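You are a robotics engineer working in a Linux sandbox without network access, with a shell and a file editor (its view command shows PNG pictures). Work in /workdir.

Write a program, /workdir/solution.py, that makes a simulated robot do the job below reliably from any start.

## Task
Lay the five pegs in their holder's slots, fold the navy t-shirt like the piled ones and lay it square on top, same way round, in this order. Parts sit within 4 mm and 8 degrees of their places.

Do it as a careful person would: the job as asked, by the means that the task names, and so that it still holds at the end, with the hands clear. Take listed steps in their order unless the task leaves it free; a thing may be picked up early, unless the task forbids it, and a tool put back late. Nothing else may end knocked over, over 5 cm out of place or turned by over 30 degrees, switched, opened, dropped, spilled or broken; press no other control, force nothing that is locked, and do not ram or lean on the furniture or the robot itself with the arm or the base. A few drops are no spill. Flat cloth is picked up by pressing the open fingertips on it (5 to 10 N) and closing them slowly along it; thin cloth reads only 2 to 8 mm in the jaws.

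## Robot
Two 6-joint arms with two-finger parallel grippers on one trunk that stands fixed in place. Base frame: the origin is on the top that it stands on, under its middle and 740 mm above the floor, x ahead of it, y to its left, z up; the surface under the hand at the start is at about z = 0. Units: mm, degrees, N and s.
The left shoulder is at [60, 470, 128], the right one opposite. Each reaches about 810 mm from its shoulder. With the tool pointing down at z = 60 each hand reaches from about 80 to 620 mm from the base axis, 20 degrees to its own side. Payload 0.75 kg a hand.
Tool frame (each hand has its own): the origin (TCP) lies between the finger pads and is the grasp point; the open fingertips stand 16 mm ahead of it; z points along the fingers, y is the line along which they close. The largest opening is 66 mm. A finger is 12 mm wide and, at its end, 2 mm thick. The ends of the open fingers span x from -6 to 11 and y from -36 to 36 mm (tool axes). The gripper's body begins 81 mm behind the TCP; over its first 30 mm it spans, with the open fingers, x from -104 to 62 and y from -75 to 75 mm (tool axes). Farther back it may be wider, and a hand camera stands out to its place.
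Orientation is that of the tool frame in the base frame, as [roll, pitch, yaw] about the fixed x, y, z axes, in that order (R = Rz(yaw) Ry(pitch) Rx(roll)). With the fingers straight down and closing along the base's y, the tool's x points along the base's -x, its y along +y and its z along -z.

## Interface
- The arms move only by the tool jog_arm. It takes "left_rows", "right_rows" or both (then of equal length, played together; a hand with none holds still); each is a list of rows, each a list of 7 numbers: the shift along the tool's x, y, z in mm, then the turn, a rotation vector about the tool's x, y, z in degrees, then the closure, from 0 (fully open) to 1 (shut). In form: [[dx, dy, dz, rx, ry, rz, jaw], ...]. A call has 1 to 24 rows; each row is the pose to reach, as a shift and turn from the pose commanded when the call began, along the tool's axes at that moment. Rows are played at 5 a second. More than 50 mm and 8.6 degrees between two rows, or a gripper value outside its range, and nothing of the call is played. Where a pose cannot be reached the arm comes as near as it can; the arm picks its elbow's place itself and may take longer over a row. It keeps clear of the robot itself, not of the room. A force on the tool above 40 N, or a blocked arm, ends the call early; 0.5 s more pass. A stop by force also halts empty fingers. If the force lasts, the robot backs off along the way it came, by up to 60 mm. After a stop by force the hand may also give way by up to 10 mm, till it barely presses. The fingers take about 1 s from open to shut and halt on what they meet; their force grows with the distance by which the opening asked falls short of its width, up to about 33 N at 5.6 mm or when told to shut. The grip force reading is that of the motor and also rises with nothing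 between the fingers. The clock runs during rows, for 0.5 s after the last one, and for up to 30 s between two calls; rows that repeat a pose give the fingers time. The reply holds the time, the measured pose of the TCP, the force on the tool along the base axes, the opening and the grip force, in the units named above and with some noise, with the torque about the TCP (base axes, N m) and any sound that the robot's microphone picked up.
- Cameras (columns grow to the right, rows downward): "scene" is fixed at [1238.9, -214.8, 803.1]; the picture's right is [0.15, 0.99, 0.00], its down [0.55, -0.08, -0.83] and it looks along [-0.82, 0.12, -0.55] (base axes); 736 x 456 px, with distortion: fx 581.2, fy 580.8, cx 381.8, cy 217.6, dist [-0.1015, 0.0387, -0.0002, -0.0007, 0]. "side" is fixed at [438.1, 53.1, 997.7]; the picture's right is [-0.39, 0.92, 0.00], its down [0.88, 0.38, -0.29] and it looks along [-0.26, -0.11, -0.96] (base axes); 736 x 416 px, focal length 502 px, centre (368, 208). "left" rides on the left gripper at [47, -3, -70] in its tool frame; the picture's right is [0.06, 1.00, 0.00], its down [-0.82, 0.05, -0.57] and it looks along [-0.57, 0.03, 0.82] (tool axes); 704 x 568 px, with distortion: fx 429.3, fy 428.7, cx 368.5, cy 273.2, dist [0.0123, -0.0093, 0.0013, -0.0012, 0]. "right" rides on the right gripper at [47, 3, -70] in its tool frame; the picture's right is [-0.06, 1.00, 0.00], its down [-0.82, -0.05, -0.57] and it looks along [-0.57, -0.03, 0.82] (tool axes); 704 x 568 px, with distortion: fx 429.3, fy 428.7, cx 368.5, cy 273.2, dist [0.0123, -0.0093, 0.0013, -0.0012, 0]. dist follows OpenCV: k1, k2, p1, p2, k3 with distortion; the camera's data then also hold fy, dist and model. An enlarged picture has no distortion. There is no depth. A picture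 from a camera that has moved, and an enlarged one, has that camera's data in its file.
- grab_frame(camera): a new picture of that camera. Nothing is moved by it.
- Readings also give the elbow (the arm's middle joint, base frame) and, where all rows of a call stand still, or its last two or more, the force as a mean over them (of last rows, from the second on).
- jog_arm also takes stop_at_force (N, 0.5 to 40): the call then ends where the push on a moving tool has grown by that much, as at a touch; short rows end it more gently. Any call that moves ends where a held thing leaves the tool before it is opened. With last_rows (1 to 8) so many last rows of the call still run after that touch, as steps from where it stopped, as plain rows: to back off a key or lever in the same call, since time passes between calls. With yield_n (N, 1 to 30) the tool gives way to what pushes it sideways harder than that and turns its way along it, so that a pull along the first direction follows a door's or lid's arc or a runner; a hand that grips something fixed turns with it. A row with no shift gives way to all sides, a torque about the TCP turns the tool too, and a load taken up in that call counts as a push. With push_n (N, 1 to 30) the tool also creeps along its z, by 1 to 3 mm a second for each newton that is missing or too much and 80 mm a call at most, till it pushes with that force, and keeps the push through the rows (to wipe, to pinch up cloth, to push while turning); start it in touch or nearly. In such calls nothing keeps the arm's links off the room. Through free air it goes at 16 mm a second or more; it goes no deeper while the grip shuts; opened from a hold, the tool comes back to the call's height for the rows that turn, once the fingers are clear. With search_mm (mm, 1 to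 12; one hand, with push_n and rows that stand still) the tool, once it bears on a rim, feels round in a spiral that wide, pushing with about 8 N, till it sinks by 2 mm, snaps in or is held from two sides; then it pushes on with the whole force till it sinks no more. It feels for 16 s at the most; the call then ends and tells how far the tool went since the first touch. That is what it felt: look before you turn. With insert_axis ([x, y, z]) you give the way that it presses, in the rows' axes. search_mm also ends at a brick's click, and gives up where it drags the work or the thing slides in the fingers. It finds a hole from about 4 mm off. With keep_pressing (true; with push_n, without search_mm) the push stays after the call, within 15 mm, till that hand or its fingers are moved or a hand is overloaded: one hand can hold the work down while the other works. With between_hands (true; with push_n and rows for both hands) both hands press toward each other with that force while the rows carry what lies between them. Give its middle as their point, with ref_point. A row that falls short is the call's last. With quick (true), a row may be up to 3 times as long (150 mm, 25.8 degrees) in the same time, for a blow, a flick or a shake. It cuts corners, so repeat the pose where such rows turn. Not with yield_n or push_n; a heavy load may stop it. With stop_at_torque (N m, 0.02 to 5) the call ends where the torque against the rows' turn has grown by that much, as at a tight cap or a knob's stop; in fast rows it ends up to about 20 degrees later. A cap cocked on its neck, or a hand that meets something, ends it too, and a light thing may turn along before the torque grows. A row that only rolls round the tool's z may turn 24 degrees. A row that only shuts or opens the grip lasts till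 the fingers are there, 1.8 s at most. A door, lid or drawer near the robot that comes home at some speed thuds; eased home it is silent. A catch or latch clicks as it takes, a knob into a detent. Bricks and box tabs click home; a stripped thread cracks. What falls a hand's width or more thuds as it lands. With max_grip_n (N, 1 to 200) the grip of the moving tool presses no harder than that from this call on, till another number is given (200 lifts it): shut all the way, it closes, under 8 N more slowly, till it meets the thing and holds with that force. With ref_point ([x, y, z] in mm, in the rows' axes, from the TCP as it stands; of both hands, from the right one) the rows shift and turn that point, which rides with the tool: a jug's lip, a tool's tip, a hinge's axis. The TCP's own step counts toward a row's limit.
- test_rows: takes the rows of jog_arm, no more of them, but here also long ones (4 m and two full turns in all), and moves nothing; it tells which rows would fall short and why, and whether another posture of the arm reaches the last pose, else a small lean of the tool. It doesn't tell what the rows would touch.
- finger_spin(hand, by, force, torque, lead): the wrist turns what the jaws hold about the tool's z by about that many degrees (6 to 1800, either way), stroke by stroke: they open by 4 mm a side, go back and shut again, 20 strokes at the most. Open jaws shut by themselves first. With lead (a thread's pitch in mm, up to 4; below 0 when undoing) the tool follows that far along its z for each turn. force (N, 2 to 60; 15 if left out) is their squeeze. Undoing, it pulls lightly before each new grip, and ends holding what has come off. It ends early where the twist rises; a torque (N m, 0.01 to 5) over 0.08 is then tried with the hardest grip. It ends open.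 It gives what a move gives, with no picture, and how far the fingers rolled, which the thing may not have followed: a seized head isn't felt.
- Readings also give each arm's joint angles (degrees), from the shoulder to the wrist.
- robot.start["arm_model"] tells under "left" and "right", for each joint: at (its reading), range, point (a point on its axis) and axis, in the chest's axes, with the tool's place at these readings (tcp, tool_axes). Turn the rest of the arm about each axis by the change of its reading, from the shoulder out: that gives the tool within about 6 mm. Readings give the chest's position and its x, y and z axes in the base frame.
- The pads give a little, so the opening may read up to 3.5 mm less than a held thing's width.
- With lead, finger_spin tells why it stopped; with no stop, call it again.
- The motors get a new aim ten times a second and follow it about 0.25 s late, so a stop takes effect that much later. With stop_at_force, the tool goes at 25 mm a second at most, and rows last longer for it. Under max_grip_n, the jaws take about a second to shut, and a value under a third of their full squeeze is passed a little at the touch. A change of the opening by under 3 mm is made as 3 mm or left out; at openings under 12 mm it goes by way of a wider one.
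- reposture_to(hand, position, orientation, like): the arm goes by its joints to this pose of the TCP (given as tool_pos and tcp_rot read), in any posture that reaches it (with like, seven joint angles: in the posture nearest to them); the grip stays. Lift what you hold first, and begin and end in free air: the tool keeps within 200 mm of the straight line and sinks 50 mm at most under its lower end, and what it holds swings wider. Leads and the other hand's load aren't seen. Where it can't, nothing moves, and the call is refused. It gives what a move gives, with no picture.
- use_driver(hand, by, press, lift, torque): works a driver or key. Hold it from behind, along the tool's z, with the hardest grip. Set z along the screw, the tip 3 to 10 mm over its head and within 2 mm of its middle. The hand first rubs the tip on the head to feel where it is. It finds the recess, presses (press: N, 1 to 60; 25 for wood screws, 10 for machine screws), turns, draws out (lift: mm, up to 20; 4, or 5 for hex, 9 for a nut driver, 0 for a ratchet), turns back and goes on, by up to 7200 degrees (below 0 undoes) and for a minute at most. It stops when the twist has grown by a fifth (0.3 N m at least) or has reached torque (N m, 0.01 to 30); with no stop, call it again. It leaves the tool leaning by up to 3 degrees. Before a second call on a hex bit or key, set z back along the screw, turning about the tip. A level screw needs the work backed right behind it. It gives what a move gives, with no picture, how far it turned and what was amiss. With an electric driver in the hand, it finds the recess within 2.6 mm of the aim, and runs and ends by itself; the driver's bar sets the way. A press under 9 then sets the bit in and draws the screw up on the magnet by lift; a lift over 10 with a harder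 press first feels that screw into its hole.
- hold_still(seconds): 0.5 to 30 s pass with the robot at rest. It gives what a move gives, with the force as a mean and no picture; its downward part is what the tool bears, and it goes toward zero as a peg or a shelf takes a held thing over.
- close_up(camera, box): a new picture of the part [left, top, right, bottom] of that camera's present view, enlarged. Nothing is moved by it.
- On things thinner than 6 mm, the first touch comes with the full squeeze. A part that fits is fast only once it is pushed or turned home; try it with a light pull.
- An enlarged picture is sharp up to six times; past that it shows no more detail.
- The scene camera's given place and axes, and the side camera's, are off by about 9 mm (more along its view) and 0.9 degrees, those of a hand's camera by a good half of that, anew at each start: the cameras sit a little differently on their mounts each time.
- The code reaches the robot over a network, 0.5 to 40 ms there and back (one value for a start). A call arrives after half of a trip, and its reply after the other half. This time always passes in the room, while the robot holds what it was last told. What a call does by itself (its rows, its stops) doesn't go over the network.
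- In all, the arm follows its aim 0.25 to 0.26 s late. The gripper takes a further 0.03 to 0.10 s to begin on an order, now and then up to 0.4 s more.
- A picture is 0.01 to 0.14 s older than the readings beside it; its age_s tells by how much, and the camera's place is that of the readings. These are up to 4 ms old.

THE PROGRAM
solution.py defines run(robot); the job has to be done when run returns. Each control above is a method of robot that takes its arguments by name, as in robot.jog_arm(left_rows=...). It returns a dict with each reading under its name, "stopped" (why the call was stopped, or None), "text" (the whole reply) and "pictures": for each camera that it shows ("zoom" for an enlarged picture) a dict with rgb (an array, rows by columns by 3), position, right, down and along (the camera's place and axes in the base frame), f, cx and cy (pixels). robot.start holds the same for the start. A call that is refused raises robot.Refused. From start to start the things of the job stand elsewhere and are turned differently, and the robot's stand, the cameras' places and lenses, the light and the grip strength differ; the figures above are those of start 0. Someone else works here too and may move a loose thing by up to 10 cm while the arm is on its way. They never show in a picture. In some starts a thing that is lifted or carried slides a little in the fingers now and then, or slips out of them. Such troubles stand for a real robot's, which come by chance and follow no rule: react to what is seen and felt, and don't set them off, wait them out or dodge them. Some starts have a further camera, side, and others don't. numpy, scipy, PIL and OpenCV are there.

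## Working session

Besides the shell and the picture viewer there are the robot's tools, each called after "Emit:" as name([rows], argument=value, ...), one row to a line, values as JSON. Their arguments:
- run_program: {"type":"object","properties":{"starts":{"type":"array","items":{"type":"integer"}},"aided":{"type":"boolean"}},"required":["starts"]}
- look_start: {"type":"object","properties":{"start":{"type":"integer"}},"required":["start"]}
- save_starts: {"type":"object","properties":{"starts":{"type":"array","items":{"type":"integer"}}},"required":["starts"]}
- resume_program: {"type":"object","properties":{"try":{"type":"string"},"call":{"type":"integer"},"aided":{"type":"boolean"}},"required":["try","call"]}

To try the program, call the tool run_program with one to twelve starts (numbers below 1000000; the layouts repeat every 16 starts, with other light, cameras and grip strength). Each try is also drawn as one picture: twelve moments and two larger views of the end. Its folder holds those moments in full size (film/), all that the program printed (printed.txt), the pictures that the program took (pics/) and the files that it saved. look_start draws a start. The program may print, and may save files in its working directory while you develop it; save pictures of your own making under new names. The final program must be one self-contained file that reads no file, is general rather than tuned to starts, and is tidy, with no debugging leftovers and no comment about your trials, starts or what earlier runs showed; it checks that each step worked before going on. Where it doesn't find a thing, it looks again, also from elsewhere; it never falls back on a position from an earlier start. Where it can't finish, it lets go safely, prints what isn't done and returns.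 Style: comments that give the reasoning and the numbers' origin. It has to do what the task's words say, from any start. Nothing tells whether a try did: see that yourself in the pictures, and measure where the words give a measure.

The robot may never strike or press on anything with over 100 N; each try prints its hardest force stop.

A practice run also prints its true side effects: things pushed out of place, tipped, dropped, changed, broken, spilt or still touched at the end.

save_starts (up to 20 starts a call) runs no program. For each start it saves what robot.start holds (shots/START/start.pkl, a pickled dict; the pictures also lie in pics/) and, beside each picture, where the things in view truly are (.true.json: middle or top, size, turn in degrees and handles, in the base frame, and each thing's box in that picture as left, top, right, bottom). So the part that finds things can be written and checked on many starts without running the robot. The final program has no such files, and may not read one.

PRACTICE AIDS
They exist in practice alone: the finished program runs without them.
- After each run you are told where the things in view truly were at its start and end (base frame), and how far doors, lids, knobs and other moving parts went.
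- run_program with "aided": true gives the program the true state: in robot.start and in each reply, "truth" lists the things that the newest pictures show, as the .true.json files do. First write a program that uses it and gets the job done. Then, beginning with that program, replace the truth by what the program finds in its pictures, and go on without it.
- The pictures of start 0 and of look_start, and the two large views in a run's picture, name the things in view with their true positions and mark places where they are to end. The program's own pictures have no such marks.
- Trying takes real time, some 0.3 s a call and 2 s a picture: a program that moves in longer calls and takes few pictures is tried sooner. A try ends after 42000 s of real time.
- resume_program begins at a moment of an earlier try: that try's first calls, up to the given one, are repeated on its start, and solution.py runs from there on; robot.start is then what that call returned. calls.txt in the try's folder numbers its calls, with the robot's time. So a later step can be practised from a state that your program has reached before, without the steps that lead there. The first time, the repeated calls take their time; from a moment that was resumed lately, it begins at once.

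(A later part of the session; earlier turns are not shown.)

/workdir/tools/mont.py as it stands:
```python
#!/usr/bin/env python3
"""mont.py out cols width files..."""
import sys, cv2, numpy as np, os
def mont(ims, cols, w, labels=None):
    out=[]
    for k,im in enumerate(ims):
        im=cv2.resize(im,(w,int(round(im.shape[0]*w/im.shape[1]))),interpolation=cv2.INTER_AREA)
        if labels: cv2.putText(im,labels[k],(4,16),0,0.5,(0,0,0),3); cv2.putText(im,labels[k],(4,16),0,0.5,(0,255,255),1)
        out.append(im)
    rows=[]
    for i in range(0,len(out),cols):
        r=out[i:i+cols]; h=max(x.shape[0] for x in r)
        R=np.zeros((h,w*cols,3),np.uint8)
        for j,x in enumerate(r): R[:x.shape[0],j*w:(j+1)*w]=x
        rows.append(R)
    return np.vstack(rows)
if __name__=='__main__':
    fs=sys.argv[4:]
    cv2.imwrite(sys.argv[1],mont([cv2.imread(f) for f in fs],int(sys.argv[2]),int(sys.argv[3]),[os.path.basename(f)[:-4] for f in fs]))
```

View /workdir/v/m.png

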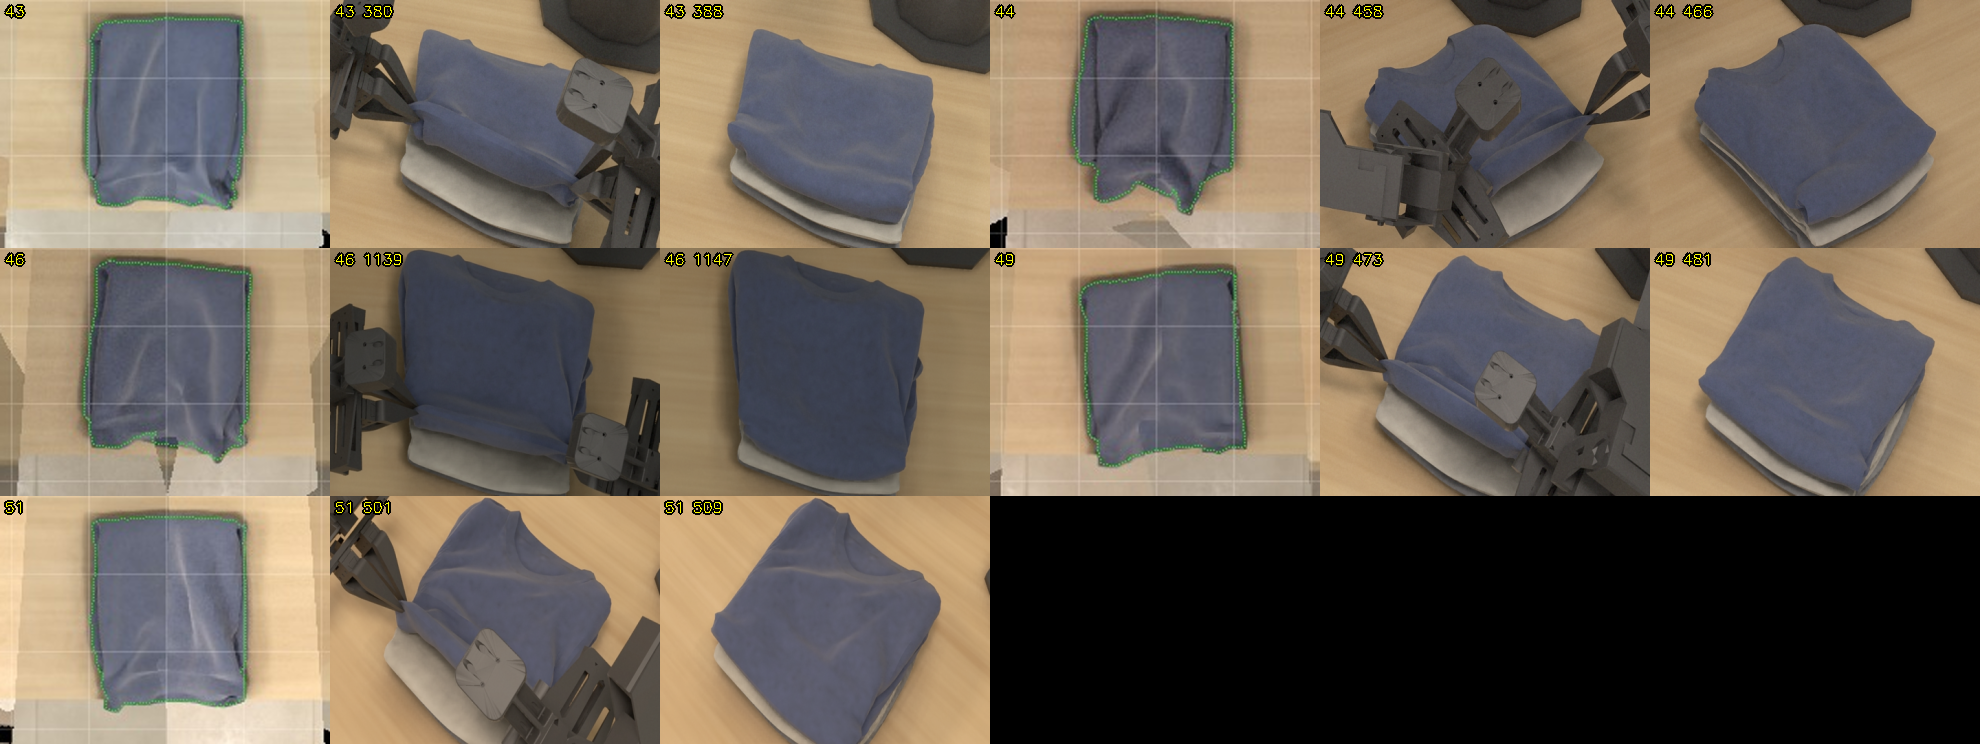

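```bash
cd /workdir; cat tools/pic.py | head -30; for s in 43 49; do grep -n "FACE\|STACK\|CHECK" runs/071_start$s/log.txt; tail -150 runs/071_start$s/log.txt | grep "pic" | tr '\n' ' '; echo; done; python3 tools/pic.py 071_start43 2 800 384 386 388 380
```

```text
#!/usr/bin/env python3
"""pic.py run cols width call... : montage of the pictures taken at these call numbers (a-b ranges allowed)"""
import sys, glob, re, cv2
sys.path.insert(0,'/workdir/tools')
from mont import mont
def pics(run):
    d=f'/workdir/runs/{run}'
    calls=[int(l.split()[1]) for l in open(d+'/log.txt') if l.strip().startswith('pic ')]
    fs=[f for f in sorted(glob.glob(d+'/pics/*.png'),key=lambda f:int(f.split('/')[-1].split('_')[0])) if not f.split('/')[-1].startswith('000')]
    return dict(zip(calls,fs[-len(calls):] if len(fs)>len(calls) else fs))
if __name__=='__main__':
    P=pics(sys.argv[1]); want=[]
    for a in sys.argv[4:]:
        lo,_,hi=a.partition('-'); want+=[c for c in P if int(lo)<=c<=int(hi or lo)]
    cv2.imwrite('/workdir/v/m.png',mont([cv2.imread(P[c]) for c in want],int(sys.argv[2]),int(sys.argv[3]),[str(c) for c in want])); print(want)
473:CHECK [566.1  -2. ] -0.5 [1.2 3.1 4.6 9.3] 
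476:FACE left [547.2 159.1 240.9] 0.008398056
480:FACE right [ 549.1 -173.9  245.6] 0.012506962
530:CHECK [556.1  -0.9] -0.6 [ 3.5  5.3  6.4 10.5] 
553:CHECK [560.1  -1. ] -0.2 [ 2.3  6.2  9.2 15.5] 
590:CHECK [560.5  -2.2] -0.7 [ 2.6  6.4  9.  15.2] 
623:STACK [ -9.5 -11.6   7.3   1.7] [16.8 13.3] 10.624066666196612   
    pic 334 left     pic 335 right     pic 336 scene     pic 344 left     pic 345 right     pic 346 scene     pic 349 left     pic 358 left     pic 366 left     pic 368 left     pic 369 right     pic 370 scene     pic 377 scene     pic 379 scene     pic 380 scene     pic 384 left     pic 386 left     pic 387 scene     pic 388 scene     pic 390 left     pic 402 left     pic 405 right     pic 407 right     pic 410 right 
568:CHECK [566.   -4.8] -0.1 [1.5 3.  4.  6.8] 
571:FACE left [550.1 162.1 243.6] 0.009275436
575:FACE right [ 545.7 -158.   227.7] 0.010628223
625:CHECK [563.4   6.6] 2.2 [ 4.8 10.5 12.5 14.6] 
648:CHECK [568.   16.9] 4.3 [ 2.6  5.   6.5 16.8] 
709:CHECK [568.   17.7] 4.3 [ 2.7  4.8  6.6 16.5] 
742:STACK [-18.5  -0.2  -1.9   1.1] [16.6  1.3] 8.181566347003738   
    pic 433 left     pic 439 left     pic 445 left     pic 451 left     pic 459 left     pic 461 left     pic 462 right     pic 463 scene     pic 470 scene     pic 472 scene     pic 473 scene     pic 477 left     pic 479 left     pic 480 scene     pic 481 scene     pic 483 left     pic 494 left     pic 504 left     pic 510 left     pic 513 right     pic 515 right     pic 523 right     pic 525 right     pic 527 right 
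[384, 386, 388, 380]
```

View /workdir/v/m.png

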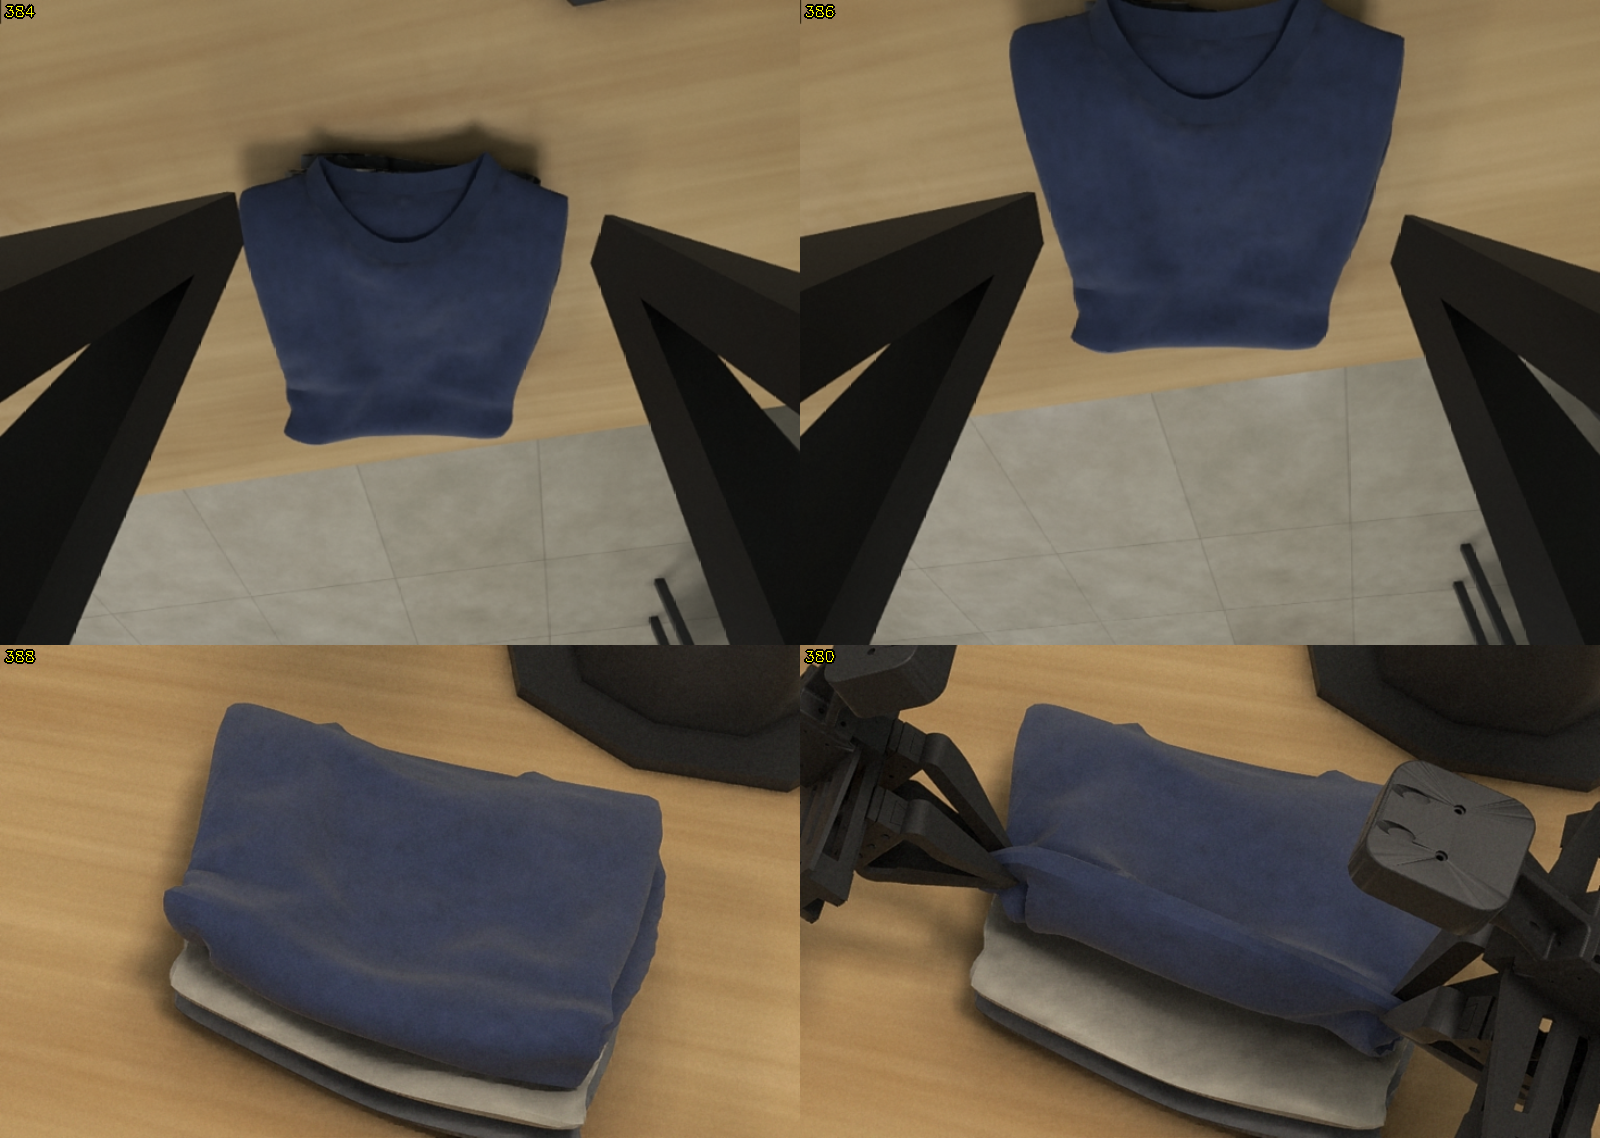

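```bash
cd /workdir; grep -n "cannot reach" runs/071_start46/log.txt; for n in $(grep -n "cannot reach" runs/071_start46/log.txt | cut -d: -f1); do sed -n "$((n-22)),${n}p" runs/071_start46/log.txt | cut -c1-170; echo; done; ls runs/071_start46/pics | wc -l
```

```text
830:PRINT Shirt: the left hand cannot reach the shirt
872:PRINT Shirt: the left hand cannot reach the shirt
1185:PRINT Shirt: the left hand cannot reach the shirt
1227:PRINT Shirt: the left hand cannot reach the shirt
    t=923.4 w=4144 #519 n=6 r tip=[307.1  50.4 137.6] miss=[-4.3 -1.7  4.2] F=[-3.6 -6.2 -2.3] w=64.7
    pic 520 right
  corner right [323.  131.2] [322.8 130.6] 
    t=925.3 w=4159 #521 n=6 r tip=[314.7 158.1  16.1] miss=[-3.3  0.1  0.1] F=[-2.9 -5.8  0.1] w=45.8
    t=926.1 w=4165 #522 n=1 r tip=[316.2 160.2  10.8] miss=[-1.8  2.2  3.8] F=[-0.9 -1.7  1.1] w=45.8
    t=930.4 w=4203 #523 n=9 r tip=[323.  164.5   4.5] miss=[ 5.   6.5 -2.5] F=[2.  1.8 8.2] w=14.6
    t=931.4 w=4212 #524 n=2 r tip=[318.9 164.9  10.6] miss=[-4.   0.4  6.1] F=[-1.4 -1.4  1.2] w=4.5
  pinch [('right', 4.5, array([318.9, 164.9,  10.6]), array([0.9, 6.9]), 26)]
  chord 268.04641583732894
    t=933.4 w=4227 #525 n=6 l tip=[333.3 266.1 330.7] miss=[3.3 1.9 0.4] F=[-2.5  0.4 -2.7] w=44.3
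    t=936.3 w=4248 #526 n=12 l tip=[269.3 501.7 300.8] miss=[-0.7  1.7  0.8] F=[ 3.5 -0.4  2.8] w=64.4
    t=941.8 w=4298 #527 n=24 r tip=[323.8 124.1 599.9] miss=[-6.2  4.1 -0.1] F=[-4.6 -4.  -4.3] w=4.5
    pic 528 scene
  length 542.0 
    t=946.9 w=4350 #529 n=22 r tip=[ 325.2 -330.5  336.1] miss=[-4.8  4.5  6.1] F=[ 4.  -0.9  1.9] w=4.4
    t=950.6 w=4381 #530 n=16 l tip=[328.4  44.1 155.2] miss=[-1.6  2.6  3.9] F=[-3.7  6.3 -1.8] w=64.4
    pic 531 left
    pic 532 scene
  corner left [330. -10.] [ 355.5 -205. ] 
    t=952.6 w=4405 #533 n=6 l tip=[333.1 -71.  168.5] miss=[0.4 1.6 3.3] F=[-4.2  9.5 -2.2] w=64.4
    pic 534 left
  corner left [ 355.5 -205. ] [ 361.5 -203. ] 
PRINT Shirt: the left hand cannot reach the shirt

SAVED room9 after call 546
    t=984.7 w=4599 #547 n=16 r tip=[ 308.9 -259.5  154.4] miss=[-4.7  0.8  3.1] F=[-2.9 -2.6 -1. ] w=64.4
    pic 548 right
    pic 549 scene
  corner right [ 313.6 -208.8] [ 313.4 -210.9] 
    t=986.7 w=4605 #550 n=6 r tip=[ 320.4 -193.6   22.9] miss=[-3.6 -1.6  6.9] F=[-0.5  0.   0.7] w=46.0
    t=987.4 w=4613 #551 n=1 r tip=[ 320.4 -192.6   12.4] miss=[-3.6 -0.6  5.4] F=[0.7 1.6 2.4] w=46.0
    t=991.0 w=4652 #552 n=11 r tip=[ 322.8 -188.5    6.4] miss=[-1.2  3.5 -0.6] F=[0.6 0.4 8. ] w=15.0
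    t=992.0 w=4663 #553 n=2 r tip=[ 321.4 -189.5    6.6] miss=[-1.4 -1.   0.3] F=[0.8 0.6 0.1] w=3.8
  pinch [('right', 3.8, array([ 321.4, -189.5,    6.6]), array([-2.6,  2.5]), 24)]
    t=997.5 w=4730 #554 n=24 r tip=[326.  112.2 551.8] miss=[-4.   2.2 -6.5] F=[-1.6 -4.  -2.7] w=3.6
    t=999.3 w=4750 #555 n=5 r tip=[325.6 118.6 600.3] miss=[-4.4 -1.4  0.3] F=[0.4 1.1 1. ] w=3.6
    pic 556 scene
  length 444.0 
    t=1004.2 w=4804 #557 n=20 r tip=[ 326.9 -279.7  278.6] miss=[-3.1  1.   2.2] F=[3.  0.8 0.9] w=3.5
    t=1007.9 w=4849 #558 n=16 l tip=[329.9  44.8 156.6] miss=[-0.1  3.3  5.3] F=[-3.9  5.3 -1.1] w=64.1
    pic 559 left
    pic 560 scene
  corner left [330. -10.] [ 382.6 -175.2] 
    t=1009.9 w=4876 #561 n=6 l tip=[357.7 -40.7 168.6] miss=[0.6 3.1 2.8] F=[-2.9  5.3 -1.7] w=64.1
    pic 562 left
  corner left [ 382.6 -175.2] [ 386.  -175.2] 
PRINT Shirt: the left hand cannot reach the shirt

SAVED room13 after call 748
    t=1380.8 w=8068 #749 n=15 r tip=[ 335.4 -303.6  156.3] miss=[2.2 1.5 5. ] F=[ 0.   0.4 -0.4] w=65.7
    pic 750 right
    pic 751 scene
  corner right [ 333.2 -253.6] [ 341.6 -222.8] 
    t=1382.8 w=8074 #752 n=6 r tip=[ 339.3 -196.7   22.3] miss=[3.3 3.3 6.3] F=[ 0.  -0.2  2. ] w=46.1
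    t=1383.6 w=8083 #753 n=1 r tip=[ 340.  -197.    12.4] miss=[4.  3.  5.4] F=[0.3 1.2 2.3] w=46.1
    t=1387.1 w=8118 #754 n=11 r tip=[ 341.6 -191.5    8.2] miss=[5.6 8.5 1.2] F=[-1.   0.1  6.5] w=15.3
    t=1388.5 w=8136 #755 n=2 r tip=[ 341.6 -194.5    8.3] miss=[ 0.1 -2.9  0.1] F=[-2.  -0.4  1.7] w=6.8
  pinch [('right', 6.8, array([ 341.6, -194.5,    8.3]), array([5.6, 5.5]), 24)]
    t=1394.0 w=8208 #756 n=24 r tip=[330.4 113.6 545.9] miss=[  0.4   3.6 -12.4] F=[-2.4 -7.  -5.4] w=6.8
    t=1395.6 w=8225 #757 n=5 r tip=[329.6 120.  598. ] miss=[-0.4  0.  -2. ] F=[-1.5 -2.6 -3.7] w=6.8
    pic 758 scene
  length 534.0 
    t=1400.7 w=8265 #759 n=22 r tip=[ 329.2 -340.3  330.4] miss=[-0.8 -5.3  0.4] F=[ 3.  -0.6  0.6] w=6.6
    t=1404.5 w=8295 #760 n=16 l tip=[332.   42.7 158.5] miss=[2.  1.2 7.2] F=[-3.3  4.2 -1.9] w=66.0
    pic 761 left
    pic 762 scene
  corner left [330. -10.] [ 396.  -193.2] 
    t=1406.7 w=8314 #763 n=7 l tip=[370.6 -51.9 168.5] miss=[ 4.1  2.4 10.7] F=[-2.2  5.8 -1.5] w=66.0
    pic 764 left
  corner left [ 396.  -193.2] [ 403.7 -193.3] 
PRINT Shirt: the left hand cannot reach the shirt

SAVED room14 after call 776
    t=1438.5 w=8448 #777 n=15 r tip=[ 324.3 -299.6  151.7] miss=[ 0.9 -3.2  0.4] F=[0.6 0.  0.6] w=66.0
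    pic 778 right
    pic 779 scene
  corner right [ 323.4 -244.9] [ 310.  -226.7] 
    t=1440.7 w=8453 #780 n=7 r tip=[ 318.3 -196.9   16.5] miss=[ 0.3 -2.9  0.5] F=[0.8 0.  2.1] w=46.0
    t=1441.5 w=8457 #781 n=1 r tip=[ 318.8 -195.6    7.9] miss=[ 0.8 -1.6  0.9] F=[0.4 0.1 1.9] w=46.0
    t=1443.8 w=8475 #782 n=6 r tip=[ 320.6 -191.9    6.4] miss=[ 2.6  2.1 -0.6] F=[ 0.8 -0.3  8.8] w=16.0
    t=1444.7 w=8482 #783 n=2 r tip=[ 319.5 -193.8    7. ] miss=[-1.1 -1.9  0.7] F=[-1.7 -1.3  2. ] w=8.6
  pinch [('right', 8.6, array([ 319.5, -193.8,    7. ]), array([1.5, 0.2]), 24)]
    t=1450.2 w=8532 #784 n=24 r tip=[327.  112.7 551.8] miss=[-3.   2.7 -6.5] F=[ 0.4 -1.4 -1. ] w=8.3
    t=1451.7 w=8548 #785 n=5 r tip=[325.6 119.7 598.7] miss=[-4.4 -0.3 -1.3] F=[-0.9 -2.2 -2.1] w=8.3
    pic 786 scene
  length 480.0 
    t=1456.9 w=8596 #787 n=22 r tip=[ 325.8 -337.   328.8] miss=[-4.2 -2.  -1.2] F=[ 2.6 -0.2  0.9] w=8.1
    t=1460.7 w=8618 #788 n=16 l tip=[331.   40.2 160.7] miss=[ 1.  -1.3  9.4] F=[-3.3  5.5 -2.4] w=64.1
    pic 789 left
    pic 790 scene
  corner left [330. -10.] [ 325.7 -225.4] 
    t=1462.7 w=8630 #791 n=6 l tip=[303.1 -86.6 165.5] miss=[ 0.5 -2.4  9.2] F=[-0.7  2.1 -0.1] w=64.1
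    pic 792 left
  corner left [ 325.7 -225.4] [ 325.9 -223.1] 
PRINT Shirt: the left hand cannot reach the shirt

716
```

```bash
cd /workdir; python3 tools/pic.py 071_start46 4 480 528 556 758 786 532 560 762 790
```

```text
[528, 556, 758, 786, 532, 560, 762, 790]
```

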